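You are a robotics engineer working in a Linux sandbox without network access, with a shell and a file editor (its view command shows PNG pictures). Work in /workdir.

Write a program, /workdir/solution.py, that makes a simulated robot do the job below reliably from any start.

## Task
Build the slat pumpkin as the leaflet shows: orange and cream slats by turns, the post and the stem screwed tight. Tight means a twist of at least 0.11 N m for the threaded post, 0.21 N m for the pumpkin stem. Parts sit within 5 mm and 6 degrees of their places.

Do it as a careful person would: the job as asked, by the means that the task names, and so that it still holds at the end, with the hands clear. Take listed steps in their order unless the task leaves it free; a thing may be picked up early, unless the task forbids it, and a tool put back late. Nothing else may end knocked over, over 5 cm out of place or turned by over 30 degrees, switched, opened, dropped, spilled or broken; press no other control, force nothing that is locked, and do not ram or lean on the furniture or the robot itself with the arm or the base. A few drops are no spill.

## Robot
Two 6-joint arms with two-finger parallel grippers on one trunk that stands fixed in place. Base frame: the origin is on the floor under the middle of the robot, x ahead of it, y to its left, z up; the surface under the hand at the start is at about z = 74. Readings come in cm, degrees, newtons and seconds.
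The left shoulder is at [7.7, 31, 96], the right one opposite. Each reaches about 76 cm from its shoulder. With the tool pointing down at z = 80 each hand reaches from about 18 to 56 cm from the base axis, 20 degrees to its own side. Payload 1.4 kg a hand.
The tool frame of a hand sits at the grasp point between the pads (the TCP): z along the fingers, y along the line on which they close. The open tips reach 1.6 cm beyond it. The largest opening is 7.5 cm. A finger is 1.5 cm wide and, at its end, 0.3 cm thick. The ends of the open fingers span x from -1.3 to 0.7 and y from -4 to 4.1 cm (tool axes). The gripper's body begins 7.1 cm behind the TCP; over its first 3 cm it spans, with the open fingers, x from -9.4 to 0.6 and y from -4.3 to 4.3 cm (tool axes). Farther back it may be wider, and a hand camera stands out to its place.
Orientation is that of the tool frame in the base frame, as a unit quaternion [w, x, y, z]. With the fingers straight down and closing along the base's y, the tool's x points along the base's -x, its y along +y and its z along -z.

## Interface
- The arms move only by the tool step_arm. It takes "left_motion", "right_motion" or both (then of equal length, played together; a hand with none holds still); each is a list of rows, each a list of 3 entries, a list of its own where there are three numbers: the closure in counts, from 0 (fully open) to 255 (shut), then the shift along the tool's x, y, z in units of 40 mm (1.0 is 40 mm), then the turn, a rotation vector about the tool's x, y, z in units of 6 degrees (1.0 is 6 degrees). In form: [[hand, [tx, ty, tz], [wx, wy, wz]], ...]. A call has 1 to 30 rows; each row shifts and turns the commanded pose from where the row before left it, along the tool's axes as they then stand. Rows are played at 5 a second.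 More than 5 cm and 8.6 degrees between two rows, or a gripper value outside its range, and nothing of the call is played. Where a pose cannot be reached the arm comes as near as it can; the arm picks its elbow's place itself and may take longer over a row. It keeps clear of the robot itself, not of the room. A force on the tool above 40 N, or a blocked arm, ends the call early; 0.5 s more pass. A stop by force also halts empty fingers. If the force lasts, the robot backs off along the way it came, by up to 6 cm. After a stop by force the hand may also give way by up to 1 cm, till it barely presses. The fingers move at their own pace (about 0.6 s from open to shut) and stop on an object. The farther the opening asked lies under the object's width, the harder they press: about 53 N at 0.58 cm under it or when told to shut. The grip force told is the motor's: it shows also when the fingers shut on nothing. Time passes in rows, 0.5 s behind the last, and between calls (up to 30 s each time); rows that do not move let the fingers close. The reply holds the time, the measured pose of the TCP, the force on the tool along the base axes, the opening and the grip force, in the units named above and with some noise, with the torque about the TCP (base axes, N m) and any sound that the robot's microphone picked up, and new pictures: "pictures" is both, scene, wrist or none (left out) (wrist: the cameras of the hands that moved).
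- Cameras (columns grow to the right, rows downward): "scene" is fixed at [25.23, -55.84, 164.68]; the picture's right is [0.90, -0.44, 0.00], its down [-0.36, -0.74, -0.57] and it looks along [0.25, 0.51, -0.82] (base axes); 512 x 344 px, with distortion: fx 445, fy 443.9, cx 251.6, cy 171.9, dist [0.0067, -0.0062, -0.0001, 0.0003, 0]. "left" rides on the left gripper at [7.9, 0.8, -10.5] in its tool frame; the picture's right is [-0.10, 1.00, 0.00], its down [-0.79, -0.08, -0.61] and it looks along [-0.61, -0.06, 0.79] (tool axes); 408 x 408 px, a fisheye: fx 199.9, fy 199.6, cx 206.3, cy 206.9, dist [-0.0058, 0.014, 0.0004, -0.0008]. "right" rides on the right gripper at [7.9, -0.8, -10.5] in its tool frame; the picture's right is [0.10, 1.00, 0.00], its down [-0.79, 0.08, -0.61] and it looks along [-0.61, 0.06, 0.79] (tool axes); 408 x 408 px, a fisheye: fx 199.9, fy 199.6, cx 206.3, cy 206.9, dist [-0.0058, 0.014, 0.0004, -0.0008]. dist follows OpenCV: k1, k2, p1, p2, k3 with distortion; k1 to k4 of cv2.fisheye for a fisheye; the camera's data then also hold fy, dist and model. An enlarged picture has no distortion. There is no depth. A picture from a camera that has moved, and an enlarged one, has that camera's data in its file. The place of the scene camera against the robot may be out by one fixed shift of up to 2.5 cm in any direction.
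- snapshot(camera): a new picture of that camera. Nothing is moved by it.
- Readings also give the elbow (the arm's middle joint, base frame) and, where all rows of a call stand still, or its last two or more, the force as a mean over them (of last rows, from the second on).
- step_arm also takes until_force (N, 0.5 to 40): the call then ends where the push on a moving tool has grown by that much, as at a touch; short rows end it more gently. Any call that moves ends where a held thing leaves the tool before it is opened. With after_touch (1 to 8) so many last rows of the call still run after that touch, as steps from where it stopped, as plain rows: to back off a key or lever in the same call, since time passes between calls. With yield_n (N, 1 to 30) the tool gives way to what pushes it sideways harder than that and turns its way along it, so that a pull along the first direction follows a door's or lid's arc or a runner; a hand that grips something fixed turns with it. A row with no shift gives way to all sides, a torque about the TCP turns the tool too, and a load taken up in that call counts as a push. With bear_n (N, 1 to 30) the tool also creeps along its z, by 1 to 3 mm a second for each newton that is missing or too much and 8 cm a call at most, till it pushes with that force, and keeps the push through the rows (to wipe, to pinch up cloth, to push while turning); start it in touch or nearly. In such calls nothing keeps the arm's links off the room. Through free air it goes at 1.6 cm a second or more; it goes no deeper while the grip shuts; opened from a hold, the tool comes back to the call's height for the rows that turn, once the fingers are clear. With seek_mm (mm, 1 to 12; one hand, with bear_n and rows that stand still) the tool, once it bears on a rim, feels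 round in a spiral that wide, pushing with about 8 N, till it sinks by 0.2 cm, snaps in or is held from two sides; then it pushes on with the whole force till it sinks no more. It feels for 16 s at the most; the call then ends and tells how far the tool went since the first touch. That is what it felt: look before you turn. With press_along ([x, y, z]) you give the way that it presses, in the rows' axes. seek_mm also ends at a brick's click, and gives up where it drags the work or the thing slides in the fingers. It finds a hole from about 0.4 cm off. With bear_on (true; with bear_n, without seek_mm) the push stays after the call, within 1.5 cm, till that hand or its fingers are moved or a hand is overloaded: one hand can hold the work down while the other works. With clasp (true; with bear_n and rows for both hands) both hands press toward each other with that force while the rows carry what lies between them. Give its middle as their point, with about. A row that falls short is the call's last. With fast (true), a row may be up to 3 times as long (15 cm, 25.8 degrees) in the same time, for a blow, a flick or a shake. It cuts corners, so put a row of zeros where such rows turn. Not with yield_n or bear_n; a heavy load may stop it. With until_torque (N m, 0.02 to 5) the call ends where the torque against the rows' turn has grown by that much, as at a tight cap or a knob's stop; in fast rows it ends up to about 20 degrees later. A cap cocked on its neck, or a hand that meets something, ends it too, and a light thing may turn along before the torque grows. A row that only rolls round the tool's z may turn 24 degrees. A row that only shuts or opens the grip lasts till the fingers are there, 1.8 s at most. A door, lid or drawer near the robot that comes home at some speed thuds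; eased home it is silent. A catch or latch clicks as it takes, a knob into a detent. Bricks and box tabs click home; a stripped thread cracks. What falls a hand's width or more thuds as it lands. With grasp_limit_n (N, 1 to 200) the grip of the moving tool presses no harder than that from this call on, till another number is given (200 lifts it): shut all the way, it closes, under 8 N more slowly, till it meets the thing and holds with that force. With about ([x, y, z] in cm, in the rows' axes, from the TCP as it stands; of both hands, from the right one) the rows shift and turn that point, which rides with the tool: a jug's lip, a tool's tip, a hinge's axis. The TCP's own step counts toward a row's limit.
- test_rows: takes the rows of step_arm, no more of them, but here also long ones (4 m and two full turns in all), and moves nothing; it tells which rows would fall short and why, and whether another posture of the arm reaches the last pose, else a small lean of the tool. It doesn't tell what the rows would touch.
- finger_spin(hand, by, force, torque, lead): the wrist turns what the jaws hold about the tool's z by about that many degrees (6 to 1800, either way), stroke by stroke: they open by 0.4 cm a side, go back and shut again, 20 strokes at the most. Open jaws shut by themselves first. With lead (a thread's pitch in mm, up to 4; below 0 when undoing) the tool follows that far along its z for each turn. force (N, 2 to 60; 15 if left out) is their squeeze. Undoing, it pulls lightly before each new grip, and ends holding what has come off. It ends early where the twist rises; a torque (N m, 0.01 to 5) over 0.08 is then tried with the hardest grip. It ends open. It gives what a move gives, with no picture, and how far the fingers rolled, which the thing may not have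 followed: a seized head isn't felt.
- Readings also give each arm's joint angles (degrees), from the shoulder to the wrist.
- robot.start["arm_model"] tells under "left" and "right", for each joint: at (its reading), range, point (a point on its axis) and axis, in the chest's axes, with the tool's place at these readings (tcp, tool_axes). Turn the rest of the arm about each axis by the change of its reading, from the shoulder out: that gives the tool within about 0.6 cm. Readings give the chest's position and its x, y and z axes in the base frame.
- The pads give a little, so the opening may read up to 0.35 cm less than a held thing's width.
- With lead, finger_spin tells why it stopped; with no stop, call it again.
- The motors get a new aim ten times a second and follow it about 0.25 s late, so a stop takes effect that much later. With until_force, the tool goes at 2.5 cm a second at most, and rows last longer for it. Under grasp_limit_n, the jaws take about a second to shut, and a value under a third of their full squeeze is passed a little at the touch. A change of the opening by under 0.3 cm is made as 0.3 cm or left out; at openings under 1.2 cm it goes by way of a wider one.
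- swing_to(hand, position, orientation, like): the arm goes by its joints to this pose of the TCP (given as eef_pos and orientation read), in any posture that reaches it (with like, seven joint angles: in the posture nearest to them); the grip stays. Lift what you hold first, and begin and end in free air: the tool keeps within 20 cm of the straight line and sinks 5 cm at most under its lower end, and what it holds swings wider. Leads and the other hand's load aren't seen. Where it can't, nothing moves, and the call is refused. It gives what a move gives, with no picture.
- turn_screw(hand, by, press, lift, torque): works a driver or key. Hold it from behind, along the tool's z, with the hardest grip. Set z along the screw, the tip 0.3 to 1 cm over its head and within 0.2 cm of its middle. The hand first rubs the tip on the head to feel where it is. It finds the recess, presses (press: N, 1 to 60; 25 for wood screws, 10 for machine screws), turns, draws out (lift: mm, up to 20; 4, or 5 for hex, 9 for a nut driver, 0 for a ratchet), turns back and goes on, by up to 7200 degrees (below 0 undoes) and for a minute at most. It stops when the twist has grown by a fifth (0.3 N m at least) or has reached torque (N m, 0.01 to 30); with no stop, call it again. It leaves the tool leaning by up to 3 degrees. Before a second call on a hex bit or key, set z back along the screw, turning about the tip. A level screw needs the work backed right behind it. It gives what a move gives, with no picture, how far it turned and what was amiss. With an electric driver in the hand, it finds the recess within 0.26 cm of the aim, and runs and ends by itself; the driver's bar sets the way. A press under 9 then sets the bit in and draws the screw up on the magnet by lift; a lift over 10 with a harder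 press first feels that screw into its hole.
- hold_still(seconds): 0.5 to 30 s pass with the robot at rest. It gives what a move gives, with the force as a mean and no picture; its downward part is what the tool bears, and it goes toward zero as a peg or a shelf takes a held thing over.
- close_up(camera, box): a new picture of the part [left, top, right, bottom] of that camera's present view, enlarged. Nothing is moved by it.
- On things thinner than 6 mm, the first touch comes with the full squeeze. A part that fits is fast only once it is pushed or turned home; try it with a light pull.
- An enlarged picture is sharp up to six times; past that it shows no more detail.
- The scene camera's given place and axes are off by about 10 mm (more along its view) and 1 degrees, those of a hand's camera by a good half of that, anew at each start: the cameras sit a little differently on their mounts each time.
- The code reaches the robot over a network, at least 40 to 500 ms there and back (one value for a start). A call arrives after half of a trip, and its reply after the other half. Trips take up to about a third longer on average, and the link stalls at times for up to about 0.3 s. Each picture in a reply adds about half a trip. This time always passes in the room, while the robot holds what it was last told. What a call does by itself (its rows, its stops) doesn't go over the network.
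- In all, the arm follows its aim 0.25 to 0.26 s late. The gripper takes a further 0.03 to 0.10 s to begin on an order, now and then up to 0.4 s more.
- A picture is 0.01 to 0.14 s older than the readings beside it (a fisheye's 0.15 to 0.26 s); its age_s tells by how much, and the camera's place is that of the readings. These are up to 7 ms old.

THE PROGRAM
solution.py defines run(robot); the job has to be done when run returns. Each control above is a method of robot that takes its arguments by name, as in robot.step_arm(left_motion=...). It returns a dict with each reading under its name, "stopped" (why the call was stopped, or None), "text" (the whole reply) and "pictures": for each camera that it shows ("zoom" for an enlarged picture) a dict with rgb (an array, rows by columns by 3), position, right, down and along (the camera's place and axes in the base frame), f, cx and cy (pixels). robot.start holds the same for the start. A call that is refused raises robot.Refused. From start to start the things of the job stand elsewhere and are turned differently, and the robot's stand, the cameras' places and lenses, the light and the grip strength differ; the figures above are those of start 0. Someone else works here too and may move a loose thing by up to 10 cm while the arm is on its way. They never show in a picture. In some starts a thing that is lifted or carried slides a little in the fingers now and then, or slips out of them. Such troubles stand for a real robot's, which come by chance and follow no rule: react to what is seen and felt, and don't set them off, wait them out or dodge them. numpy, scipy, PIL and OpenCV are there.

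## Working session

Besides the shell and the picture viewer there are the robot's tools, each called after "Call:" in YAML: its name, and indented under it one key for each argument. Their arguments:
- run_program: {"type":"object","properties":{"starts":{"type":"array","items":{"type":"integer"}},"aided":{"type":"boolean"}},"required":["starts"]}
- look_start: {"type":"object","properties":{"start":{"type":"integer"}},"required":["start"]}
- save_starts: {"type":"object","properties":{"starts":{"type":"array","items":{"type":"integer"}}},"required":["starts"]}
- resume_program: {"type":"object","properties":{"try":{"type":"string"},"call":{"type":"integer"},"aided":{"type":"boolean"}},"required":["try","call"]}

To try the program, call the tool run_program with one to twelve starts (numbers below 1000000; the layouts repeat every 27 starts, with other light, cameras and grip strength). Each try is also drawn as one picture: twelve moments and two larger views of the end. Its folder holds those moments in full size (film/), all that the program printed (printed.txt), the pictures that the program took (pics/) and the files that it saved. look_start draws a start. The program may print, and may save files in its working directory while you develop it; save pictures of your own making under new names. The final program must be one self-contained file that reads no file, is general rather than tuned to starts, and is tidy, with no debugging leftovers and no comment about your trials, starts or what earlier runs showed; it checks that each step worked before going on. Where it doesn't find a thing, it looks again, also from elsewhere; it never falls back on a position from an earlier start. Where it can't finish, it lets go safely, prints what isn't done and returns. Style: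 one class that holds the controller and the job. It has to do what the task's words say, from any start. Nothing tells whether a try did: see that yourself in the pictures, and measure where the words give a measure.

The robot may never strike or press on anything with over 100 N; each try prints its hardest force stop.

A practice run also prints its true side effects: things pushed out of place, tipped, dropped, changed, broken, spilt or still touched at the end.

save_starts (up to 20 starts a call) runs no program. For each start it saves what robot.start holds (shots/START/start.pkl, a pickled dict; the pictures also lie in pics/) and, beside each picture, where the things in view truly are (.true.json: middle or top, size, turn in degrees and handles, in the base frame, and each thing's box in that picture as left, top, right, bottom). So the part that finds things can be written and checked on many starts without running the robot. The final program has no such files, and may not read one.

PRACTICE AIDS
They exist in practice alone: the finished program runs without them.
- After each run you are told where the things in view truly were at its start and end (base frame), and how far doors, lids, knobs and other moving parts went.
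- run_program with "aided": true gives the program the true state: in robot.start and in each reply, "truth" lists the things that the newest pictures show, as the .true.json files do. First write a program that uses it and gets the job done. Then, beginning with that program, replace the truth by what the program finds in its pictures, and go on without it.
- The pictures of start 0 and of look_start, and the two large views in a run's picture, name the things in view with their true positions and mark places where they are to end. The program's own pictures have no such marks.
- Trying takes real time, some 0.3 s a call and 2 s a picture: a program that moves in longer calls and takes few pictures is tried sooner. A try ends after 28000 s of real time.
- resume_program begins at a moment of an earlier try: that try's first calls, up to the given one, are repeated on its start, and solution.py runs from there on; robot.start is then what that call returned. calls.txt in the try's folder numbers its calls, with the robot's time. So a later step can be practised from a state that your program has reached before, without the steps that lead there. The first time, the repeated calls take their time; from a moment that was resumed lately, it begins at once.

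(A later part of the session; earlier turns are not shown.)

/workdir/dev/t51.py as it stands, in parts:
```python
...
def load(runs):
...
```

```bash
cd /workdir/dev; cat a_head.py
```

```text
"""Builds the slat pumpkin: disc, post, five orange slats, five cream slats, leaf cap, stem.

Lengths are in cm and angles in degrees. Poses are 4 x 4 matrices in the base frame.
"""
from itertools import product
from types import SimpleNamespace

import cv2
import numpy as np
from scipy.optimize import least_squares
from scipy.spatial.transform import Rotation

# The arms.
JOINTS = [0, 1, 3, 4, 5, 6]                                 # the real ones among the seven readings
FRICTION = np.array([0.27, 0.8, 0.65, 0.65, 0.66, 0.45])    # how far a moving joint trails its aim
STIFFNESS = np.array([1.4, 1.4, 1.4, 0.175, 0.175, 0.175])  # N m for a degree between aim and motor
SLACK = np.array([0.16, 0.07, 0.02, 0.02, 0.06, 0.05])      # how far a link trails its motor
WRIST_FOLD = 105.0                                          # both wrist bends together; then the hand meets the forearm
FINGER_END = (0.68, 0.16, 1.58)                             # tool x, y beyond the pad, z
FINGER_HULL = [(x, y, z) for z, back, thick in ((1.7, -1.3, 0.4), (-7.0, -5.0, 2.2))
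               for x in (back, 0.75) for y in (0.0, thick)]
CAMERA_PLACE = (7.92, 0.75, -10.46)                         # on the left hand; the right is mirrored
UP = np.array([0.0, 0.0, 1.0])

# The kit.
TABLE, TABLE_END = 74.0, 75.0                               # its height, and the x at which the leaflet stands
DISC_TOP = 76.4
DISC_RADIUS = 7.4
SLOT_INNER, SLOT_OUTER, SLOT_WIDTH = 2.38, 5.02, 0.64
POST_RADIUS, POST_LENGTH, STUD_RADIUS = 0.95, 13.0, 0.4
LOWER_STUD, UPPER_STUD = 1.2, 2.3                           # how far they stand out of the disc and the post
STUD_TIP = POST_LENGTH + UPPER_STUD
RACK_TOP, RACK_PITCH = 76.0, 4.1
SLAT_CORNERS = [                                            # from the disc's axis and top, without the tab
    (1.12, 0.0), (6.32, 0.0), (7.32, 0.55), (8.17, 1.55), (8.82, 3.1), (9.22, 4.9), (9.32, 6.5), (9.17, 8.3),
    (8.72, 9.7), (8.12, 10.8), (7.32, 11.7), (6.42, 12.3), (5.52, 12.55), (4.62, 12.45), (3.72, 12.1),
    (3.02, 11.6), (1.97, 11.6), (1.97, 12.5), (1.75, 12.8), (1.12, 12.8)]
TAB_CORNER = np.array([4.85, 0.0, -1.3])                    # the outer end of the tab's underside
CAP_RADIUS, CAP_HEIGHT, CAP_HOLLOW = 2.7, 2.2, 1.0
CAP_TOP = POST_LENGTH - CAP_HOLLOW + CAP_HEIGHT             # above the disc's top, once it sits
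LEAF_CORNERS = [(2.6, -0.6), (3.35, -1.45), (4.65, -1.6), (6.1, -0.8), (7.1, 0.0),
                (6.1, 0.8), (4.65, 1.6), (3.35, 1.45), (2.6, 0.6)]
STEM_PROFILE = [(1.5, 0.0), (1.5, 1.45), (1.3, 2.6), (1.3, 4.1), (1.42, 4.6), (1.22, 4.8)]

# The way of working.
WORK_SPOT = np.array([29.0, 0.0, DISC_TOP])                 # here both hands reach the work from straight above
SLAT_SPOT = np.array([30.0, 0.0, DISC_TOP])                 # here the wrists clear the chest at the near slots
NEAREST_RIM = 23.3                                          # the least x of the rim at a slot, for the wrist's sake
PECKS = [(0, 0), (0, 0), (0, 0), (0.15, 0), (-0.15, 0), (0, 0), (0, 0.13), (0, -0.13),
         (0.15, 0), (-0.15, 0), (0.28, 0), (-0.28, 0)]      # how far ahead of a stud and beside it to try
SLAT_GRIP, SLAT_PITCH = np.array([5.8, 0.0, 10.2]), 23.0    # where the fingers take a slat, and their lean
CAP_PLACES = [(62, -22), (62, -3), (56, -36), (62, 16), (46, -20), (46, 2)]    # the middles of the areas to search
STEM_PLACES = [(61, 9), (62, -8), (62, 26), (46, 8), (62, -26), (46, -12)]
HIGH = 99.0                                                 # a height at which a hand may cross the table
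CLEAR = 93.0                                                # a height above all that stands on the table


def turn(vector):
    """The rotation matrix of a rotation vector."""
    return cv2.Rodrigues(np.radians(np.asarray(vector, float)))[0]


def turn_vector(rotation):
    return np.degrees(Rotation.from_matrix(rotation[:3, :3]).as_rotvec())


def frame(place=(0, 0, 0), rotation=None):
    pose = np.eye(4)
    pose[:3, 3] = place
    if rotation is not None:
        pose[:3, :3] = rotation
    return pose


def upright(place, yaw=0.0):
    return frame(place, turn([0, 0, yaw]))


def tool_pose(place, yaw, pitch):
    """Fingers down, leaning forward by pitch, with the camera looking along the heading yaw."""
    return frame(place, turn([0, 0, yaw]) @ turn([0, -pitch, 0]) @ np.diag([-1.0, 1.0, -1.0]))


def pointing(end, yaw, pitch):
    """The same, with the place given for the fingers' ends."""
    return tool_pose(end, yaw, pitch) @ frame([-FINGER_END[0], 0, -FINGER_END[2]])


def inverse(pose):
    return frame(-pose[:3, :3].T @ pose[:3, 3], pose[:3, :3].T)


def carry(pose, points):
    return np.asarray(points, float) @ pose[:3, :3].T + pose[:3, 3]


def shifted(pose, shift):
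    return frame(pose[:3, 3] + shift, pose[:3, :3])


def turned(pose, vector, pivot):
    """The pose turned about a point; both are given in the base frame."""
    rotation = turn(vector)
    return frame(pivot + rotation @ (pose[:3, 3] - pivot), rotation @ pose[:3, :3])


def nudged(pose, step):
    """The pose after a small shift and turn along its own axes."""
    return pose @ frame(step[:3], turn(step[3:]))


def gap(pose, goal):
    """The shift and the turn that lead from one pose to another, along the base axes."""
    return np.r_[goal[:3, 3] - pose[:3, 3], turn_vector(goal[:3, :3] @ pose[:3, :3].T)]


def heading(vector):
    return np.degrees(np.arctan2(vector[1], vector[0]))


def looking(tool):
    """The heading along which the camera of a tool looks."""
    return heading(tool[:3, 2] - tool[:3, 0])


def outward(yaw):
    return np.array([np.cos(np.radians(yaw)), np.sin(np.radians(yaw)), 0.0])


def wrap(angle, period=360.0):
    return (angle + period / 2) % period - period / 2


def length(vector):
    return float(np.linalg.norm(vector))


def circle(middle, radius, count=16):
    return np.asarray(middle, float) + radius * np.array([outward(a) for a in np.arange(count) * 360 / count])


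def tool_at(arm, angles, jacobian=False):
    """Forward kinematics; on request also the tool's motion for a degree of each joint."""
    rotation, shift, axes, points = np.eye(3), np.zeros(3), [], []
    for axis, point, change in zip(arm.axes, arm.points, angles - arm.rest):
        axes.append(rotation @ axis)
        points.append(rotation @ point + shift)
        rotation = rotation @ turn(axis * change)
        shift = points[-1] - rotation @ point
    pose = frame(shift, rotation) @ arm.rest_pose
    if not jacobian:
        return pose
    axes = np.array(axes)
    return pose, np.vstack([np.radians(np.cross(axes, pose[:3, 3] - np.array(points))).T, axes.T])


def angles_for(arm, goal, near):
    """Inverse kinematics; None where the pose is out of the arm's reach."""
    angles = np.array(near, float)
    for _ in range(40):
        pose, jacobian = tool_at(arm, angles, True)
        miss = gap(pose, goal)
        if np.abs(miss).max() < 1e-3:
            return angles
        step = np.linalg.solve(jacobian.T @ jacobian + 1e-4 * np.eye(6), jacobian.T @ miss)
        angles += step * min(1.0, 20 / np.abs(step).max())
        angles[2] = max(angles[2], 14.0)
    return None


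def droop(arm, angles):
    """How far the hand's weight bends the two wrist joints past their motors."""
    pose, jacobian = tool_at(arm, angles, True)
    lever = pose[:3, :3] @ [-3.9, 0.0, -12.0]
    sinking = -(np.degrees(jacobian[2]) + np.cross(jacobian[3:].T, lever)[:, 2])
    torque = 0.12 * sinking
    return np.array([0, 0, 0, 0.43, 0, 0]) * torque + np.array([0, 0, 0, 0.25, 0.16, 0]) * np.tanh(torque / 0.1)


def make_view(picture, pose=None):
    """A picture with its lens and the pose of its camera."""
    if pose is None:
        axes = np.array([picture['right'], picture['down'], picture['along']], float).T
        pose = frame(picture['position'], Rotation.from_matrix(axes).as_matrix())
    rgb = np.asarray(picture['rgb'], np.float32)
    return SimpleNamespace(
        rgb=rgb, hidden=np.zeros(rgb.shape[:2], np.uint8), pose=pose, model=picture.get('model'),
        focal=np.array([picture['f'], picture.get('fy', picture['f'])], float),
        centre=np.array([picture['cx'], picture['cy']], float),
        bend=np.array(picture.get('dist', [0, 0, 0, 0]), float))


def project(view, points):
    local = (np.asarray(points, float) - view.pose[:3, 3]) @ view.pose[:3, :3]
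    k = view.bend
    if view.model == 'fisheye':
        aside = np.hypot(local[..., :1], local[..., 1:2]) + 1e-9
        angle = np.arctan2(aside, local[..., 2:])
        a = angle ** 2
        flat = local[..., :2] / aside * angle * (1 + a * (k[0] + a * (k[1] + a * (k[2] + a * k[3]))))
    else:
        flat = local[..., :2] / np.maximum(local[..., 2:], 1e-3)
        a = np.minimum((flat ** 2).sum(-1, keepdims=True), 2.0)
        flat = flat * (1 + a * (k[0] + a * k[1]))
    return flat * view.focal + view.centre


def in_picture(view, pixels, margin=2):
    height, width = view.rgb.shape[:2]
    inside = ((pixels >= margin) & (pixels <= [width - 1 - margin, height - 1 - margin])).all(-1)
    if view.model == 'fisheye':
        inside &= np.linalg.norm(pixels - view.centre, axis=-1) < 1.08 * view.focal[0]
    return inside


def sample(image, pixels):
    flat = pixels.reshape(-1, 2).astype(np.float32)
    padded = np.vstack([flat, np.zeros((-len(flat) % 1024, 2), np.float32)]).reshape(-1, 1024, 2)
    values = cv2.remap(image, padded[..., 0], padded[..., 1], cv2.INTER_LINEAR, borderMode=cv2.BORDER_REPLICATE)
    return values.reshape((-1,) + image.shape[2:])[:len(flat)].reshape(pixels.shape[:-1] + image.shape[2:])


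def level_grid(middle, half, step):
    """A square of points on a level plane, x along the rows and y along the columns."""
    marks = np.arange(-round(half / step), round(half / step) + 1) * step
    x, y = np.meshgrid(marks, marks, indexing='ij')
    return np.asarray(middle, float) + np.stack([x, y, 0 * x], -1)


def slot_pattern(yaw, step, scale):
    grid = level_grid([0, 0, 0], 6.0, step) / scale
    radius = np.hypot(grid[..., 0], grid[..., 1])
    off = np.radians(wrap(np.degrees(np.arctan2(grid[..., 1], grid[..., 0])) - yaw, 36))
    along, across = radius * np.cos(off), np.abs(radius * np.sin(off))
    slots = (along > SLOT_INNER) & (along < SLOT_OUTER) & (across < SLOT_WIDTH / 2 + 0.03)
    slots = cv2.GaussianBlur(slots.astype(np.float32), (0, 0), 0.12 / step)
    face = (radius > 1.2) & (radius < 5.9)
    return ((slots - slots[face].mean()) * face).astype(np.float32)


def find_slots(view, middle, half, step=0.12):
    """Searches a level square for the disc's ten dark slots. Gives a score and the disc's pose."""
    grid = level_grid(middle, half + 6.0, step)
    pixels = project(view, grid)
    grey = sample(view.rgb.mean(-1), pixels)
    kernel = cv2.getStructuringElement(cv2.MORPH_ELLIPSE, (int(1.4 / step) | 1,) * 2)
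    dark = np.clip(1 - (grey + 3) / (cv2.morphologyEx(grey, cv2.MORPH_CLOSE, kernel) + 3), 0, 0.6)
    dark = (dark * in_picture(view, pixels)).astype(np.float32)
    best, eye = (-1.0, None), view.pose[:3, 3]
    for scale in (0.93, 1.0, 1.07):
        for yaw in np.arange(0.0, 36.0, 3.0):
            pattern = slot_pattern(yaw, step, scale)
            match = cv2.matchTemplate(dark, pattern, cv2.TM_CCORR) / np.maximum(pattern, 0).sum()
            row, column = np.unravel_index(match.argmax(), match.shape)
            if match[row, column] > best[0]:
                place = grid[row + len(pattern) // 2, column + len(pattern) // 2]
                best = float(match[row, column]), upright(eye + (place - eye) / scale, yaw)
    return best


def solid(rings, spacing=0.45):
    """The edges of a solid, given as level rings of corners that run counter-clockwise, from the bottom up.

    There is a row for each point on the edges, with its place, the way along the edge and the
    normals of the two faces that meet there.
    """
    rings = np.array(rings, float)
    sides, rises = np.roll(rings, -1, 1) - rings, rings[1:] - rings[:-1]
    walls = np.cross(sides[:-1], rises)
    walls /= np.linalg.norm(walls, axis=2, keepdims=True)
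    faces = np.concatenate([0 * rings[:1] - UP, walls, 0 * rings[:1] + UP])
    rows = []

    def edge(start, span, first, second):
        count = max(1, round(length(span) / spacing))
        rows.extend([start + span * (k + 0.5) / count, span / length(span), first, second] for k in range(count))

    for level, corner in np.ndindex(rings.shape[:2]):
        edge(rings[level, corner], sides[level, corner], faces[level, corner], faces[level + 1, corner])
        if level < len(walls):
            edge(rings[level, corner], rises[level, corner], walls[level, corner], walls[level, corner - 1])
    return np.array(rows)


def prism(corners, low, high, spacing=0.45):
    return solid([[(x, y, z) for x, y in corners] for z in (low, high)], spacing)


def rod(profile, sides=24, spacing=0.45):
    """The edges of a turned part, from its radius at each height."""
    return solid([circle([0, 0, z], radius, sides) for radius, z in profile], spacing)


def moved_edges(pose, edges):
    edges = edges @ pose[:3, :3].T
    edges[:, 0] += pose[:3, 3]
    return edges


def cut(edges, low=-np.inf, high=np.inf, front=np.inf):
    """The edges between two heights that lie behind the x given as front."""
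    x, _, z = edges[:, 0].T
    return edges[(z > low) & (z < high) & (x < front)]


def creases(edges):
    """These edges, made to count whenever they are in view and not only when they lie on the outline."""
    edges = edges.copy()
    edges[:, 2], edges[:, 3] = UP, -UP
    return edges


def slat_edges(spacing):
    return moved_edges(frame(rotation=turn([90, 0, 0])), prism(SLAT_CORNERS, -0.3, 0.3, spacing))


def in_slots(edges, slots):
    """Copies of these edges, turned about the disc's axis to each of these slots."""
    return np.vstack([edges[:0]] + [moved_edges(upright([0, 0, 0], 36 * slot), edges) for slot in slots])


def slot_edges(slots):
    """The rims of these slots of the disc, in the form that prism gives."""
    rims = [([along, side * SLOT_WIDTH / 2, 0], side * np.array([0, 1, 0]))
            for along in np.linspace(SLOT_INNER + 0.25, SLOT_OUTER - 0.25, 7) for side in (1, -1)]
    rims += [([along, across, 0], side * np.array([1, 0, 0]))
             for across in (-0.13, 0.0, 0.13) for along, side in ((SLOT_INNER, -1), (SLOT_OUTER, 1))]
    return in_slots(np.array([[point, np.cross(way, UP), UP + 0.01 * way, -UP] for point, way in rims]), slots)


def on_outline(edges, eye):
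    """Which points of the edges lie on the thing's outline, seen from eye (in the thing's frame)."""
    rays = eye[..., None, :] - edges[:, 0]
    return (rays * edges[:, 2]).sum(-1) * (rays * edges[:, 3]).sum(-1) < 0


def tints(view):
    """Brightness, red against blue and green against both, on a scale that the light does not change."""
    red, green, blue = np.moveaxis(np.log(view.rgb + 14), -1, 0)
    return np.dstack([(red + green + blue) / 3, 1.2 * (red - blue), 2.0 * green - red - blue])
< truncated lines 341-354 >
...shape[::-1]) - 1).astype(int), -1, 0)
    return in_picture(view, pixels, margin) & (view.hidden[rows, columns] == 0)


def outline_scores(view, edges, poses, blur, even=False, contrasts=(0.2,)):
    """For each pose, how well the thing's outline lies on edges of the picture (0 to 1).

    With even, the ends of a thing that stands upright in the picture count as much as its long sides.
    An edge counts in full once it is clearly stronger than each of the contrasts.
    """
    poses = np.asarray(poses)
    scale = view.focal[0] / np.median(np.linalg.norm(poses[:, :3, 3] - view.pose[:3, 3], axis=1))
    sigma = max(0.8, blur * scale)
    smooth = cv2.GaussianBlur(tints(view), (0, 0), sigma) * sigma * 2.5
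    slopes = [np.gradient(smooth, axis=axis) for axis in (1, 0)]
    scores = []
    for part in np.array_split(poses, 1 + len(poses) * len(edges) // 400000):
        eyes = np.einsum('mi,mij->mj', view.pose[:3, 3] - part[:, :3, 3], part[:, :3, :3])
        which, edge = np.nonzero(on_outline(edges, eyes))
        points, tangents = np.einsum('nij,nkj->kni', part[which, :3, :3], edges[edge, :2])
        points += part[which, :3, 3]
        pixels = project(view, points)
        along = (project(view, points + 0.01 * tangents) - pixels) * 100 / scale
        size = np.linalg.norm(along, axis=1) + 1e-9
        x, y = (along / size[:, None]).T[:, :, None]
        right, down = (sample(slope, pixels) for slope in slopes)
        step = np.linalg.norm(y * right - x * down, axis=1) - 1.5 * np.linalg.norm(x * right + y * down, axis=1)
        step, seen, shares = np.tanh(np.maximum(step, 0)[:, None] / contrasts).mean(1), in_sight(view, pixels), []
        for weight in (size * x[:, 0] ** 4, size * y[:, 0] ** 4) if even else (size,):
            hits, total, whole = (np.bincount(which, weight * value, len(part)) for value in (seen * step, seen, 1))
            shares.append(hits / np.maximum(total, 0.35 * whole + 1e-9))
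        scores.append(np.mean(shares, 0))
    return np.concatenate(scores)


def poses_about(pose, x=0.0, y=0.0, yaw=0.0, step=0.2, yaw_step=3.0):
    """Poses up to so far from this one along its own x and y and about its own z."""
    def marks(reach, step):
        return np.arange(-round(reach / step), round(reach / step) + 1) * step
    poses = np.array([pose @ upright([0, 0, 0], angle) for angle in marks(yaw, yaw_step)])
    shifts = np.array([[a, b, 0] for a in marks(x, step) for b in marks(y, step)]) @ pose[:3, :3].T
    poses = np.repeat(poses[None], len(shifts), 0)
    poses[:, :, :3, 3] += shifts[:, None]
    return poses.reshape(-1, 4, 4)


def trace_edges(view, image, points, normals, tangents, reach):
    """Finds the nearest step in the image beside each point of an outline.

    A grey image has to grow brighter along the normal; in a colour image any step counts.
    Gives the pixels found, the outline's normals in the picture and the steps' heights.
    """
    pixels = project(view, points)
    along = project(view, points + 0.01 * tangents) - pixels
    along /= np.linalg.norm(along, axis=1, keepdims=True) + 1e-12
    across = np.c_[-along[:, 1], along[:, 0]]
    across *= np.where(((project(view, points + 0.01 * normals) - pixels) * across).sum(1) < 0, -1, 1)[:, None]
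    marks = np.arange(-reach - 1, reach + 1.01, 0.5)
    spots = (pixels[:, None, None] + marks[None, :, None, None] * across[:, None, None]
             + np.array([-1.0, 0.0, 1.0])[None, None, :, None] * along[:, None, None])
    profile = sample(image, spots).mean(2)
    steps = profile[:, 2:] - profile[:, :-2]
    if steps.ndim == 3:
        steps = np.linalg.norm(steps, axis=2)
    marks = marks[1:-1]
    peak = np.clip((steps * np.exp(-0.5 * (marks / (1.2 * reach)) ** 2)).argmax(1), 1, len(marks) - 2)
    before, height, after = (steps[np.arange(len(peak)), peak + k] for k in (-1, 0, 1))
    offset = marks[peak] + 0.5 * np.clip(0.5 * (before - after) / np.minimum(before - 2 * height + after, -1e-6), -1, 1)
    return pixels + offset[:, None] * across, across, np.maximum(height, 0)


def fit_outline(view, edges, guess, spread, reaches=(0.3, 0.2, 0.12, 0.12), pivot=(0, 0, 0), dark=False):
    """Fits a thing's pose to the edges in a picture.

    spread tells how far the pose may be from the guess, as a shift along and a turn about the
    thing's own axes at the pivot; dark, that the thing is darker than what lies around it. Gives
    the pose, the share of its outline that lies on an edge and the doubt left in each of the six ways.
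    """
    spread, back = np.asarray(spread, float), frame(-np.asarray(pivot, float))
    guess, edges = guess @ frame(pivot), moved_edges(back, edges)
    image = cv2.GaussianBlur(view.rgb.mean(-1) if dark else view.rgb, (0, 0), 0.7)
    change, share, information = np.zeros(6), 0.0, np.zeros((6, 6))
    for reach in reaches:
        pose = nudged(guess, change)
        outline = edges[on_outline(edges, carry(inverse(pose), view.pose[:3, 3]))]
        outline = outline[in_sight(view, project(view, carry(pose, outline[:, 0])), 5)]
        if len(outline) < 8:
            return pose @ back, 0.0, spread
        points, placed = outline[:, 0], carry(pose, outline[:, 0])
        reach = max(2, round(reach * view.focal[0] / np.median(np.linalg.norm(placed - view.pose[:3, 3], axis=1))))
        normals, tangents = (outline[:, 2] + outline[:, 3]) @ pose[:3, :3].T, outline[:, 1] @ pose[:3, :3].T
        found, across, height = trace_edges(view, image, placed, normals, tangents, reach)
        trust = np.clip(height / (np.percentile(height, 60 if dark else 40) + 1e-6), 0, 1) ** 2

        def misses(step):
            return ((project(view, carry(nudged(guess, step), points)) - found) * across).sum(1)

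        for _ in range(4):
            miss = misses(change)
            jacobian = np.array([(misses(change + 1e-3 * e) - miss) / 1e-3 for e in np.eye(6)]).T
            weight = trust / (1 + (miss / max(0.5, reach / 4)) ** 2)
            information = jacobian.T @ (jacobian * weight[:, None]) + np.diag(spread ** -2)
            change = change - np.linalg.solve(information, jacobian.T @ (weight * miss) + change / spread ** 2)
        share = float(((np.abs(misses(change)) < max(1.0, reach / 4)) & (trust > 0.05)).mean())
    return nudged(guess, change) @ back, share, np.sqrt(np.diag(np.linalg.inv(information)))


def finger_ends(view):
    """The pixels of the two open fingers' ends in an enlarged picture, or None."""
    grey = cv2.GaussianBlur(view.rgb.mean(-1), (0, 0), 0.8)[:200]
    grey = cv2.resize(grey, None, fx=4, fy=4, interpolation=cv2.INTER_CUBIC)
    ends = []
    for start in (0, grey.shape[1] // 2):
        half = grey[:, start:start + grey.shape[1] // 2]
        finger, ground = np.percentile(half[-80:], 5), np.median(half[:half.shape[0] // 2])
        if ground < 1.25 * finger:
            return None
        _, labels, stats, _ = cv2.connectedComponentsWithStats((half < (finger + ground) / 2).astype(np.uint8))
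        rows, columns = np.nonzero(labels == 1 + stats[1:, cv2.CC_STAT_AREA].argmax())
        end = rows < rows.min() + 12
        if rows.min() == 0 or np.ptp(columns[end]) > 80:
            return None
        ends.append([(start + columns[end].mean() + 0.5) / 4 - 0.5, (rows.min() + 0.5) / 4 - 0.5])
    return np.array(ends)


SLAT_EDGES = slat_edges(0.6)
HORN_CORNERS = [(1.12, -0.3), (1.75, -0.3), (1.75, 0.3), (1.12, 0.3)]
HELD_SLAT_EDGES = np.vstack([                               # its foot, its horn's top and its shoulder
    cut(prism(HORN_CORNERS, 0, 12.8, 0.03), high=0.6, front=1.3),
    creases(cut(prism(HORN_CORNERS, 0, 12.8, 0.04), low=12.79)),
    [edge for edge in cut(slat_edges(0.04), low=12.0) if edge[0, 0] > 3 and abs(edge[1, 1]) > 0.9]])
DISC_EDGES = rod([(DISC_RADIUS, TABLE - DISC_TOP), (DISC_RADIUS, -0.2)], 48, 1.0)
POST_EDGES = np.vstack([rod([(POST_RADIUS, 0), (POST_RADIUS, POST_LENGTH)]),
                        rod([(STUD_RADIUS, POST_LENGTH), (STUD_RADIUS, POST_LENGTH + UPPER_STUD)])])
POST_RIM_EDGES = creases(cut(POST_EDGES, POST_LENGTH - 0.01, POST_LENGTH + 0.01, front=-0.45))
STEM_EDGES = moved_edges(upright([0, 0, 0], 22.5), rod(STEM_PROFILE, 8, 0.3))
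CAP_EDGES = np.vstack([rod([(CAP_RADIUS, 0), (CAP_RADIUS, CAP_HEIGHT - 0.1), (CAP_RADIUS - 0.1, CAP_HEIGHT)], 40)] + [
    prism(np.array(LEAF_CORNERS) * side, CAP_HEIGHT - 0.42, CAP_HEIGHT - 0.1) for side in (1, -1)])
STUD_EDGES = np.vstack([rod([(POST_RADIUS, POST_LENGTH - 0.1), (POST_RADIUS, POST_LENGTH)]),
                        rod([(STUD_RADIUS, POST_LENGTH), (STUD_RADIUS, STUD_TIP - 0.1), (0.3, STUD_TIP)], 16, 0.15)])
SHOULDER_EDGES = cut(SLAT_EDGES, 11.0)
CAP_SEAT = frame([0, 0, POST_LENGTH - CAP_HOLLOW])

# How a part is tracked in the hand: the edges that show there and the contrasts that they may have;
# the turns about its own axis that a grip may give it; what speaks against a slide ahead, one upward
# and a turn in the fingers, and against their opposites; how far a fit may move it from there.
SLAT = SimpleNamespace(
    in_hand=HELD_SLAT_EDGES, contrasts=(0.04, 0.5), twists=(0,),
    slide_costs=[(0.25, 0.1, 0.012), (-0.2, -0.04, -0.007)], spread=(0.15, 0.15, 0.2, 0.6, 1, 0.2))
ROUND = dict(
    contrasts=(0.2,), slide_costs=[(0.15, 0.06, 0.012), (-0.15, -0.06, -0.012)], spread=(0.3, 0.3, 0.3, 1, 1, 4))

# Further, for the round parts: their edges and those that show before they are picked up; their
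# tints against the table's, and points that show them (the first three at any turn); the turns in
# which they look different; the height at which they stand; the height of the grip, how far short of
# their axis it lies, the fingers' opening for it, their width in it and how far the part may slide
# down in it; how deep their bore begins; the height of their stud's tip over the disc; the height
# and width at which to lift the work once they are on.
POST = SimpleNamespace(
    name='post', in_hand=np.vstack([POST_EDGES, POST_RIM_EDGES]), twists=(0,), **ROUND,
    edges=POST_EDGES, shown=np.vstack([cut(POST_EDGES, 3.2), POST_RIM_EDGES]),
    tint=(-0.1, 0.66, 0.13), probes=[(0, 0, 5), (0, 0, 8), (0, 0, 11)], turns=[0],
    level=TABLE + 0.6, grip=12.7, short=0.0, opening=4.5, width=1.8, slide=np.inf,
    mouth=0.0, stud=LOWER_STUD, handle=(POST_LENGTH + 0.4, 0.75))
CAP = SimpleNamespace(
    name='cap', in_hand=CAP_EDGES, twists=(0, -5, 5, -10, 10), **ROUND, edges=CAP_EDGES, shown=CAP_EDGES,
    tint=(-0.4, 0.14, 0.68), turns=range(0, 180, 6),
    probes=[*circle([0, 0, CAP_HEIGHT], 1.7, 3), *[(x, 0, CAP_HEIGHT - 0.1) for x in (-5.5, -4.7, -4, 4, 4.7, 5.5)]],
    level=TABLE, grip=2.2, short=0.35, opening=7.5, width=5.25, slide=0.85,
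    mouth=CAP_HOLLOW, stud=STUD_TIP, handle=(CAP_TOP + 0.15, 0.75))
STEM = SimpleNamespace(
    name='stem', in_hand=STEM_EDGES, twists=(0, -11.25, 11.25, 22.5), **ROUND, edges=STEM_EDGES, shown=STEM_EDGES,
    tint=(-0.72, 0.29, -0.04), probes=[(0, 0, 1), (0, 0, 2.5), (0, 0, 4)], turns=[0, 15, 30],
    level=TABLE, grip=3.9, short=0.0, opening=5.0, width=2.5, slide=1.4,
    mouth=0.0, stud=STUD_TIP, handle=(CAP_TOP + 2.5, 2.6))


def locate(view, part, middle, half, least, farthest=np.inf):
    """Searches a square of the table, up to the farthest x, for a standing part: by its tint, then by its outline.

    Gives its pose, or None where the outline scores less than least.
    """
    def likeness(points):
        pixels = project(view, points)
        match = np.exp(-0.5 * (((sample(image, pixels) - table - part.tint) / [0.5, 0.22, 0.22]) ** 2).sum(-1))
        return (match * in_sight(view, pixels)).mean(1)

    places = level_grid([middle[0], middle[1], part.level], half, min(0.3, half / 10)).reshape(-1, 3)
    image = cv2.GaussianBlur(tints(view), (0, 0), 1.0)
    around = project(view, level_grid([middle[0], middle[1], TABLE], half + 8, 0.5).reshape(-1, 3))
    around = sample(image, around[in_sight(view, around)])
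    if len(around) < 30:
        return None
    table = np.median(around[around[:, 1] <= np.median(around[:, 1])], axis=0)
    alike = likeness(places[:, None] + part.probes[:3]) * (places[:, 0] < farthest)
    likely = np.argsort(-alike)[:12000 // len(part.turns)]
    poses = np.array([upright(place, yaw) for place in places[likely[alike[likely] > 0.2]] for yaw in part.turns])
    if not len(poses):
        return None
    weights = likeness(np.array([carry(pose, part.probes) for pose in poses])) ** 0.4
    best = np.argsort(-weights * outline_scores(view, part.shown, poses, 0.13, even=True))[:8]
    poses, shares, _ = zip(*[fit_outline(view, part.shown, pose, [0.5, 0.5, 0.2, 0.4, 0.4, 6]) for pose in poses[best]])
    scores = outline_scores(view, part.shown, poses, 0.1, even=True)
    index = (scores * weights[best]).argmax()
    return poses[index] if shares[index] > 0.45 and scores[index] > least else None


def track_held(views, hand, part, held):
    """Measures how a part that hangs upright has slid and turned between the pads, from an earlier pose held.

    The views show it against different grounds. Gives its pose in the tool's frame.
    """
    def scores(poses, blur):
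        return np.mean([outline_scores(view, part.in_hand, poses, blur, True, part.contrasts) for view in views], 0)

    tcp, across = hand[:3, 3], hand[:3, 1]
    ahead = np.cross(across, UP) / length(across[:2])
    upward = np.cross(ahead, across)
    slides = np.array(np.meshgrid(np.arange(-0.9, 0.76, 0.15), np.arange(-3.0, 0.71, 0.1), np.arange(-20.0, 11)))
    slides = slides.reshape(3, -1).T
    leaning = {lean: turned(hand @ held, lean * across, tcp) for lean in set(slides[:, 2])}
    poses = np.array([shifted(leaning[lean], x * ahead + z * upward) for x, z, lean in slides])
    costs = (slides[:, None] * part.slide_costs).max(1).sum(1)
    fits = []
    for index, twist, view in product(np.argsort(costs - scores(poses, 0.08))[:4], part.twists, views):
        pose, share, _ = fit_outline(view, part.in_hand, poses[index] @ upright([0, 0, 0], twist), part.spread,
                                     (0.25, 0.15, 0.1, 0.08), pivot=carry(inverse(poses[index]), tcp))
        fits.append((pose, share, costs[index]))
    poses, shares, costs = zip(*fits)
    best = (scores(poses, 0.05) - costs).argmax()
    return inverse(hand) @ poses[best] if shares[best] > 0.4 else held


def slid_too_far(part, held):
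    """Whether a part hangs so low between the pads that a touch may knock it out."""
    return inverse(held)[2, 3] - part.grip > part.slide


def slat_redness(view, pose):
    """Tells orange from cream, by the narrow faces along the slat's top."""
    pixels = project(view, carry(pose, [[x, 0, z] for x, z in SLAT_CORNERS[10:]]))
    return float(np.median(sample(tints(view), pixels)[:, 1]))


def cut_short(reply):
    return bool(reply['stopped']) or 'out of reach' in reply['text']


def closure_for(width):
    return int(round(np.clip(255 * (1 - width / 7.5), 0, 255)))
```

```bash
cd /workdir/dev; cat b_core.py; cat mk.sh fin.sh
```

```text
class PumpkinBuilder:
    """The controller of both arms, and the job."""

    def __init__(self, robot):
        self.robot = robot
        self.reading = robot.start
        self.left, self.right = self.make_arm('left', 1), self.make_arm('right', -1)
        self.disc = None        # the disc's pose, at the middle of its top
        self.disc_stays = []    # x, y and yaw of each place where the disc has been seen at rest
        self.sightings = []
        self.busy = None        # the arm that is not parked
        self.top = None         # the last part that has been set on the disc's axis
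        self.racked = []        # the slats as they were found in the racks
        self.filled = set()     # the slots that have a slat
        self.next_slot = None   # the slot that is being filled, and the heading that it should have
        self.stem_place = None  # where the stem stands while the cap is fetched

    # ---- The arms ----

    def make_arm(self, name, side):
        start = self.robot.start
        model, chest = start['arm_model'][name], np.array(start['chest position'], float)
        axes = np.array(model['axis'], float)[JOINTS]
        rest_pose = frame(chest + model['tcp'], Rotation.from_matrix(np.array(model['tool_axes']).T).as_matrix())
        lens = make_view(start['pictures'][name])
        mount = frame(np.array(CAMERA_PLACE) * [1, side, 1], rest_pose[:3, :3].T @ lens.pose[:3, :3])
        arm = SimpleNamespace(
            name=name, side=side, rest=np.array(model['at'], float)[JOINTS], rest_pose=rest_pose,
            axes=axes / np.linalg.norm(axes, axis=1, keepdims=True), points=chest + np.array(model['point'])[JOINTS],
            limits=np.array(model['range'], float)[JOINTS].T, lens=lens, drawn_mount=mount, mount=mount,
            offsets=np.zeros(6), foot=np.zeros(3), errors=np.zeros(15), finger_sights=[], way=np.zeros(6), closure=0,
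            load=None, held=None)   # the edges of what the hand holds, and its pose in the tool's frame
        arm.motors = arm.rest.copy()
        arm.aim = arm.rest.copy()
        arm.ahead = angles_for(arm, tool_pose([37, 30 * side, 88], 0, 0), [0, 25, 85, 55, 90, 0])
        return arm

    def call(self, control, **arguments):
        reply = getattr(self.robot, control)(**arguments)
        if 'left_eef_pos' in reply:
            self.reading = reply
            for arm in (self.left, self.right):
                arm.motors = self.read_motors(arm)
        return reply

    def read_motors(self, arm):
        """The motor angles, refined by the finer reading of the tool's pose."""
        angles = np.array(self.reading[arm.name + '_joint angles'], float)[JOINTS]
        w, x, y, z = self.reading[arm.name + '_orientation']
        read = frame(self.reading[arm.name + '_eef_pos'], Rotation.from_quat([x, y, z, w]).as_matrix())
        pose, jacobian = tool_at(arm, angles, True)
        weights = np.array([1, 1, 1, 0.2, 0.2, 0.2]) / 0.015
        system = np.vstack([jacobian * weights[:, None], np.eye(6) / 0.04])
        return angles + np.linalg.lstsq(system, np.r_[gap(pose, read) * weights, np.zeros(6)], rcond=None)[0]

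    def width(self, arm):
        return self.reading[arm.name + '_width']

    def bent(self, arm):
        """The links' angles but for the joints' constant offsets."""
        return arm.motors + droop(arm, arm.motors) - SLACK * arm.way

    def hand(self, arm):
        """Where the tool truly is."""
        return shifted(tool_at(arm, self.bent(arm) + arm.offsets), arm.foot)

    def motors_for(self, arm, pose, margin=1.5):
        """The motor angles that truly bring the tool to this pose, or None."""
        swing = heading(pose[:3, 3] - arm.points[0])
        roll = wrap(heading(pose[:3, :3] @ [-1, 0, 1]) - swing)
        links = angles_for(arm, shifted(pose, -arm.foot), [-arm.side * swing, 25, 85, 55, 90, arm.side * roll])
        if links is None:
            return None
        motors = links - droop(arm, links) - arm.offsets
        room = min((np.minimum(motors, links) - arm.limits[0]).min(), (arm.limits[1] - np.maximum(motors, links)).min(),
                   WRIST_FOLD - links[3] - abs(links[4] - 90), motors[2] / 12)
        return motors if room > margin else None

    def within_reach(self, arm, pose, pivot=None, margin=2.0):
        """The pose itself or, leaning away from the shoulder about the pivot, the nearest one in reach."""
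        pivot = pose[:3, 3] if pivot is None else pivot
        axis = np.cross(outward(heading(pose[:3, 3] - arm.points[0])), UP)
        for lean in range(0, 61, 2):
            leaning = turned(pose, axis * lean, pivot)
            if self.motors_for(arm, leaning, margin) is not None:
                return leaning
        raise RuntimeError(f'the {arm.name} arm does not reach {np.round(pose[:3, 3], 1)}')

    def drawn_in(self, arm, pose):
        """The pose itself or the nearest one in reach on the way to the shoulder."""
        for distance in range(25):
            nearer = shifted(pose, -distance * outward(self.facing(arm, pose[:3, 3])))
            if self.motors_for(arm, nearer, 3.2) is not None:
                return nearer
        return self.within_reach(arm, pose)

    def least_pitch(self, arm, pose_at, pitches):
        """The first of these pitches for which the arm reaches with ease; for a steep one, barely."""
        for pitch in pitches:
            if self.motors_for(arm, pose_at(pitch), 3.5 if pitch < 42 else 2.2) is not None:
                return pitch
        return None

    def play(self, arm, aims, rest=0, **options):
        """Sends the arm's aim through these motor angles, a row for each."""
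        poses = [tool_at(arm, aim) for aim in [arm.aim] + list(aims)]
        rows = []
        for here, there in zip(poses, poses[1:]):
            step = inverse(here) @ there
            rows.append([arm.closure, (step[:3, 3] / 4).tolist(), (turn_vector(step) / 6).tolist()])
        rows += [[arm.closure, [0, 0, 0], [0, 0, 0]]] * rest
        for first in range(0, len(rows), 30):
            before = arm.motors
            reply = self.call('step_arm', **{arm.name + '_motion': rows[first:first + 30]}, **options)
            if cut_short(reply):
                self.call('hold_still', seconds=1.5)
                moved = np.abs(arm.motors - before) > 0.15
                arm.way = np.where(moved, np.sign(arm.motors - before), arm.way)
                arm.aim = arm.motors.copy()
                return reply
        if len(aims):
            arm.aim = np.array(aims[-1])
        return reply

    def follow(self, arm, goals, pace=2.5, rest=1, lead=0.0, **options):
        """Takes the motors through these angles, aiming ahead of each by its friction and by lead."""
        aims, here, last_aim = [], arm.motors, arm.aim
        for goal in goals:
            change = gap(tool_at(arm, here), tool_at(arm, goal))
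            count = int(np.ceil(max(length(change[:3]) / pace, length(change[3:]) / 6.0,
                                    np.abs(goal - here).max() / 7.0, 1e-3)))
            moving = np.abs(goal - here) > 0.04
            arm.way = np.where(moving, np.sign(goal - here), arm.way)
            for k in range(1, count + 1):
                aim = here + (goal - here) * k / count + arm.way * FRICTION + lead
                change = gap(tool_at(arm, last_aim), tool_at(arm, aim))
                parts = int(np.ceil(max(length(change[:3]) / 4.5, length(change[3:]) / 8.0, 1e-3)))
                aims += [last_aim + (aim - last_aim) * n / parts for n in range(1, parts + 1)]
                last_aim = aim
            here = goal
        return self.play(arm, aims, rest, **options)

    def need_motors(self, arm, pose):
        motors = self.motors_for(arm, pose)
        if motors is None:
            raise RuntimeError(f'the {arm.name} arm does not reach {np.round(pose[:3, 3], 1)}')
        return motors

    def swing(self, arm, *poses, **options):
        """Goes through these poses by the joints."""
        return self.follow(arm, [self.need_motors(arm, pose) for pose in poses], **options)

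    def glide(self, arm, *poses, pace=1.5, start=None, **options):
        """Goes through these poses on straight lines, leaning where the arm's reach asks for it."""
        here, path = self.hand(arm) if start is None else start, []
        for pose in poses:
            change = gap(here, pose)
            count = int(np.ceil(max(length(change[:3]) / pace, length(change[3:]) / 5.5, 1e-3)))
            for k in range(1, count + 1):
                part = change * k / count
                path.append(self.within_reach(arm, frame(here[:3, 3] + part[:3], turn(part[3:]) @ here[:3, :3])))
            here = pose
        return self.swing(arm, *path, pace=1.2 * pace, **options)

    def land(self, arm, high, low, pace=0.3):
        """Goes by way of one pose to another, making up for what the tool was off at the first."""
        self.glide(arm, high, pace=1.0)
        self.reckon_aim(arm, 1.0)
        self.glide(arm, low, pace=pace)

    def settle(self, arm, pose):
        """Where friction has left the tool too high over this pose, lowers it further."""
        for _ in range(2):
            if self.hand(arm)[2, 3] > pose[2, 3] + 0.25:
                self.reckon_aim(arm, 1.0)
                self.glide(arm, pose, pace=0.3)

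    @staticmethod
    def reckon_aim(arm, share):
        """After a move through free air, corrects the aim on record by how far the motors trail it."""
        arm.aim = arm.aim + share * (arm.motors + arm.way * FRICTION - arm.aim)

    def peck(self, arm, pose, rise, sink):
        """Lifts the tool over this pose and lowers it straight down past it."""
        top = shifted(pose, rise * UP)
        self.glide(arm, top, pace=0.7, rest=0)
        self.glide(arm, shifted(pose, -sink * UP), start=top, pace=0.3)

    def lift(self, arm, height, pace=1.2):
        self.glide(arm, shifted(self.hand(arm), height * UP), pace=pace, rest=0)

    def travel(self, arm, pose):
        """Goes to this pose over all that stands on the table; the other hand gets out of the way first."""
        if self.busy not in (None, arm):
            self.park(self.busy)
        self.busy = arm
        here, pose = self.hand(arm), self.drawn_in(arm, pose)
        high = HIGH if arm.load is None else max(HIGH, CLEAR + self.hang(arm, here))
        start, end = (self.drawn_in(arm, shifted(low, max(0, high - low[2, 3]) * UP)) for low in (here, pose))
        if here[2, 3] < high - 1.5:
            self.glide(arm, start, pace=2.5, rest=0)
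        if pose[2, 3] < high - 1.5:
            self.swing(arm, end, pace=3.5, rest=0)
            self.glide(arm, pose, start=end, pace=2.5, rest=2)
        else:
            self.swing(arm, pose, pace=3.5, rest=2)
        self.reckon_aim(arm, 0.5)

    @staticmethod
    def hang(arm, tool):
        """How far the hand's load hangs below the TCP in this pose."""
        return tool[2, 3] - carry(tool @ arm.held, arm.load[:, 0])[:, 2].min()

    def park(self, arm):
        self.travel(arm, self.park_pose(arm))
        self.busy = None

    def push_lead(self, arm, point, force):
        """How far the aim has to lead the motors for this point of the tool to push with this force."""
        pose, jacobian = tool_at(arm, arm.motors, True)
        motion = np.degrees(jacobian[:3]).T + np.cross(jacobian[3:].T, pose[:3, :3] @ point)
        return motion @ force / 100 / STIFFNESS

    def ease(self, arm, aim, rows=3, **options):
        """Brings the aim evenly to these motor angles."""
        return self.play(arm, [arm.aim + (aim - arm.aim) * (k + 1) / rows for k in range(rows)], rest=1, **options)

    def set_fingers(self, arm, width):
        """Opens to this width, or shuts (0). Gives the width reached."""
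        arm.closure = closure_for(width)
        self.play(arm, [], rest=1)
        self.play(arm, [], rest=2)
        return self.width(arm)

    def holds(self, arm):
        return self.width(arm) > 0.25

    def release(self, arm, opening):
        """Stops pushing, then opens the fingers."""
        self.ease(arm, arm.motors, 2)
        self.set_fingers(arm, opening)
        arm.load = arm.held = None

    def carried(self, arm):
        """The pose of what the hand holds."""
        return self.hand(arm) @ arm.held

    @staticmethod
    def holding(arm, place, yaw):
        """The tool's pose, looking along yaw, in which the held part stands upright at this place."""
        tool = inverse(arm.held)
        return upright(place, yaw - looking(tool)) @ tool

    # ---- The cameras and their calibration ----

    def camera(self, arm):
        return self.hand(arm) @ arm.mount

    def close_up(self, arm, points, border=10):
        """An enlarged picture, from this hand, of the part that shows these points."""
        arm.lens.pose = self.camera(arm)
        pixels = project(arm.lens, points)
        size = np.array(arm.lens.rgb.shape[1::-1])
        low = np.clip(pixels.min(0) - border, 0, size - 40)
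        high = np.clip(pixels.max(0) + border, low + 40, size)
        reply = self.call('close_up', camera=arm.name, box=[int(v) for v in (*low, *high)])
        view = make_view(reply['pictures']['zoom'], self.camera(arm))
        hand, half = self.hand(arm), self.width(arm) / 2
        for side in (1, -1):
            cover(view, carry(hand, [[x, side * (half + y), z] for x, y, z in FINGER_HULL]))
        cover(view, carry(hand, [[x, y, -6.5] for x in (-9, 1) for y in (-5, 5)]))
        return view

    def sight_fingers(self, arm):
        """Notes where the open fingers' ends show in the hand's camera."""
        view = make_view(self.call('close_up', camera=arm.name, box=[136, 160, 276, 300])['pictures']['zoom'])
        ends = finger_ends(view)
        if ends is None:
            return False
        flat = (ends - view.centre) / view.focal
        sight = self.width(arm), flat
        if np.abs(self.finger_misses(arm.drawn_mount, *sight)).max() > 1.8:
            return False
        arm.finger_sights.append(sight)
        return True

    @staticmethod
    def finger_misses(mount, width, flat):
        x, beyond, z = FINGER_END
        local = carry(inverse(mount), [[x, side * (width / 2 + beyond), z] for side in (-1, 1)])
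        return ((local[:, :2] / local[:, 2:] - flat) * local[:, 2:]).ravel()

    def sight_disc(self, arm, doubt=2.5):
        """Measures the disc's pose by its slots, as this hand's camera sees it. None if it is not there."""
        middle = self.disc[:3, 3]
        view = self.close_up(arm, circle(middle, 5.5 + doubt), 4)
        score, pose = find_slots(view, middle, doubt + 1.0)
        if score < 0.2:
            return None
        pose, share, doubts = fit_outline(view, slot_edges(range(10)), pose, [3, 3, 3, 8, 8, 8],
                                          (0.45, 0.3, 0.2, 0.12, 0.12), dark=True)
        if share < 0.45:
            return None
        if length(pose[:2, 3] - middle[:2]) > 2.8:
            self.disc_moved(upright([*pose[:2, 3], DISC_TOP], heading(pose[:3, 0])))
        self.sightings.append(SimpleNamespace(
            arm=arm, angles=self.bent(arm), seen=inverse(view.pose) @ pose, stay=len(self.disc_stays) - 1,
            noise=np.hypot(0.4 * doubts, [0.05, 0.05, 0.08, 0.13, 0.13, 0.08])))
        return pose

    def disc_moved(self, pose):
        """Begins a new stay of the disc, at about this pose."""
        self.disc = pose
        self.disc_stays.append(np.r_[pose[:2, 3], heading(pose[:3, 0])])

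    @staticmethod
    def apply_errors(arm, errors):
        """The tool's reading is nearly true straight ahead; the arm's foot makes up for the offsets there."""
        arm.errors, arm.offsets, arm.mount = errors, errors[:6], nudged(arm.drawn_mount, errors[6:12])
        arm.foot = errors[12:] + tool_at(arm, arm.ahead)[:3, 3] - tool_at(arm, arm.ahead + arm.offsets)[:3, 3]

    @staticmethod
    def sighted_pose(sighting):
        arm = sighting.arm
        return shifted(tool_at(arm, sighting.angles + arm.offsets), arm.foot) @ arm.mount @ sighting.seen

    def calibrate(self):
        """Fits joint offsets, camera mounts and the disc's places to all that has been sighted."""
        arms = (self.left, self.right)
        usual = np.tile([0.6, 0.8, 1.0, 3.0, 1.5, 2.5, 0.5, 0.5, 0.9, 0.7, 0.7, 0.7, 0.3, 0.3, 0.2], 2)
        stays = np.array(self.disc_stays).reshape(-1, 3)
        for index, sighting in {s.stay: s for s in self.sightings}.items():
            stays[index, 2] += wrap(heading(self.sighted_pose(sighting)[:3, 0]) - stays[index, 2], 36)

        def misses(values):
            parts = [values[:30] / usual, (values[30:] - stays.ravel()) / 30]
            for arm, errors in zip(arms, values[:30].reshape(2, 15)):
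                self.apply_errors(arm, errors)
                parts += [self.finger_misses(arm.mount, *sight) / 0.015 for sight in arm.finger_sights]
            for sighting in self.sightings:
                x, y, yaw = values[30 + 3 * sighting.stay:][:3]
                seen = self.sighted_pose(sighting)
                parts.append(np.r_[seen[:3, 3] - [x, y, DISC_TOP], np.degrees(seen[:2, 2]),
                                   wrap(heading(seen[:3, 0]) - yaw, 36)] / sighting.noise)
            return np.concatenate(parts)

        values = np.r_[self.left.errors, self.right.errors, stays.ravel()]
        weights = np.ones(len(misses(values)))
        for _ in range(3):
            values = least_squares(lambda v: misses(v) * weights, values, method='lm', max_nfev=4 * len(values)).x
            weights = (1 + (misses(values) / 3) ** 2) ** -0.5
        self.disc_stays = list(values[30:].reshape(-1, 3))
        if self.disc_stays:
            x, y, yaw = self.disc_stays[-1]
            self.disc = upright([x, y, DISC_TOP], yaw)
        return misses(values)

    # ---- Places for the hands ----

    def park_pose(self, arm):
        return tool_pose([26, 38 * arm.side, 99], 0, 15)

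    def viewing_pose(self, arm, place, yaw, pitch, height, dip=22.0):
        """A pose at this height from which the camera sees the place clear of the fingers."""
        pose = tool_pose([0, 0, height], yaw, pitch)
        eye = carry(pose, CAMERA_PLACE)
        slope = np.tan(np.radians(pitch + 37.6 - dip))
        spot = eye + (eye[2] - place[2]) * slope * outward(yaw)
        return shifted(pose, (place - spot) * [1, 1, 0])

    def facing(self, arm, place):
        return heading(place - arm.points[0])
#!/bin/bash
cd /workdir/dev; cat [a-y]_*.py z_dev.py "$@" > ../solution.py; cat [a-y]_*.py > sol.py; python3 -m py_compile ../solution.py
#!/bin/bash
cd /workdir/dev; (cat [a-y]_*.py; printf '\n\ndef run(robot):\n    PumpkinBuilder(robot).build()\n') > final.py; cp final.py ../solution.py; python3 -m py_compile ../solution.py; awk 'length>120' final.py
```

```bash
cd /workdir; python3 - <<'E'
import json
for i in [737,740,741,765,777,778,780,781,798,801,802,810,813,814,823,827,828,855,858,859,877]:
    d=json.load(open(f'runs/053_start8101/pics/{i}_zoom.json'))
    print(i,d['position'],d['along'],d['right'],d['f'])
E
sed -n 716,757p runs/053_start8101/calls.txt | tr '\n' ';' | cut -c1-1500; grep -n "def cover" -A14 dev/a_head.py
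```

```text
737 [28.45, 1.37, 111.64] [-0.696, -0.4532, -0.5569] [0.4705, -0.8738, 0.123] 289.5
740 [29.52, -1.15, 97.05] [-0.7147, -0.3909, -0.58] [0.4621, -0.8863, 0.0278] 307.8
741 [29.52, -1.14, 97.03] [-0.7147, -0.3907, -0.5801] [0.4623, -0.8863, 0.0274] 340.9
765 [30.86, 0.13, 110.08] [-0.64, -0.4137, -0.6475] [0.4707, -0.8772, 0.0952] 142.9
777 [28.94, 1.64, 110.48] [0.1541, -0.8953, -0.4178] [0.9879, 0.1323, 0.0808] 147.2
778 [28.95, 1.65, 110.49] [0.1543, -0.8955, -0.4174] [0.9879, 0.1324, 0.081] 312.8
780 [30.67, -0.39, 97.41] [0.1292, -0.8022, -0.5829] [0.9878, 0.1559, 0.0042] 312.8
781 [30.69, -0.39, 97.41] [0.1296, -0.8023, -0.5827] [0.9877, 0.1563, 0.0044] 349.9
798 [28.58, 1.86, 112.09] [0.2187, -0.9011, -0.3744] [0.9731, 0.1727, 0.1528] 159.1
801 [30.87, -2.59, 100.27] [0.1434, -0.7758, -0.6145] [0.9878, 0.1507, 0.0404] 312.8
802 [30.88, -2.59, 100.26] [0.1434, -0.7757, -0.6146] [0.9878, 0.1506, 0.0403] 386.3
810 [28.34, 2.77, 110.88] [0.1666, -0.858, -0.4861] [0.9859, 0.1533, 0.0672] 276.3
813 [31.03, -0.2, 99.03] [0.1105, -0.7567, -0.6444] [0.9892, 0.1463, -0.0022] 312.8
814 [31.05, -0.2, 99.03] [0.1107, -0.7568, -0.6443] [0.9892, 0.1466, -0.0022] 410.2
823 [28.28, 2.75, 111.2] [0.1821, -0.8617, -0.4735] [0.9833, 0.1619, 0.0836] 149.8
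827 [31.84, -2.01, 99.23] [0.2182, -0.775, -0.5931] [0.9653, 0.2607, 0.0144] 312.8
828 [31.86, -2.0, 99.21] [0.2184, -0.7747, -0.5934] [0.9652, 0.2611, 0.0143] 376.4
855 [29.49, 3.08, 109.45] [0.2455, -0.8088, -0.5343] [0.9645, 0.2589, 0.0515] 95.1
858 [21.84, 10.91, 112.69] [0.3896, -0.6141, -0.6863] [0.8392, 0.5436, -0.0101] 95.1
859 [21.84, 10.92, 112.69] [0.3899, -0.6138, -0.6865] [0.8389, 0.5441, -0.0101] 360.3
877 [27.72, 4.38, 109.58] [0.3578, -0.7299, -0.5824] [0.9004, 0.4351, 0.0078] 95.1
716 1108.6 s step_arm;717 1112.3 s step_arm;718 1112.3 s close_up;719 1112.9 s close_up;720 1115.5 s step_arm;721 1115.5 s close_up;722 1118.0 s close_up;723 1119.3 s step_arm;724 1120.5 s step_arm;725 1121.8 s step_arm;726 1122.6 s step_arm;727 1125.0 s step_arm;728 1126.2 s step_arm;729 1127.3 s step_arm;730 1128.8 s step_arm;731 1129.9 s step_arm;732 1134.1 s step_arm;733 1135.3 s step_arm;734 1136.4 s step_arm;735 1137.4 s step_arm;736 1139.5 s step_arm;737 1141.0 s step_arm;738 1141.1 s close_up;739 1141.7 s close_up;740 1144.5 s step_arm;741 1144.6 s close_up;742 1147.1 s close_up;743 1149.0 s step_arm;744 1150.2 s step_arm;745 1152.4 s step_arm;746 1153.5 s step_arm;747 1154.5 s step_arm;748 1156.6 s step_arm;749 1158.2 s step_arm;750 1158.2 s close_up;751 1158.8 s close_up;752 1161.4 s step_arm;753 1161.5 s close_up;754 1163.9 s close_up;755 1165.0 s step_arm;756 1166.2 s step_arm;757 1168.6 s step_arm;
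343:def cover(view, points):
344-    """Notes that the picture shows nothing but some other thing within the hull of these points."""
345-    local = (points - view.pose[:3, 3]) @ view.pose[:3, 2]
346-    pixels = project(view, points[local > 0.5])
347-    if len(pixels) > 2:
348-        hull = cv2.convexHull(np.round(np.clip(pixels, -5000, 5000)).astype(np.int32))
349-        cv2.fillConvexPoly(view.hidden, hull, 1)
350-        cv2.polylines(view.hidden, [hull], True, 1, 5)
351-
352-
353-def in_sight(view, pixels, margin=3):
354-    columns, rows = np.moveaxis(np.clip(np.round(pixels), 0, np.array(view.hidden.shape[::-1]) - 1).astype(int), -1, 0)
355-    return in_picture(view, pixels, margin) & (view.hidden[rows, columns] == 0)
356-
357-
```

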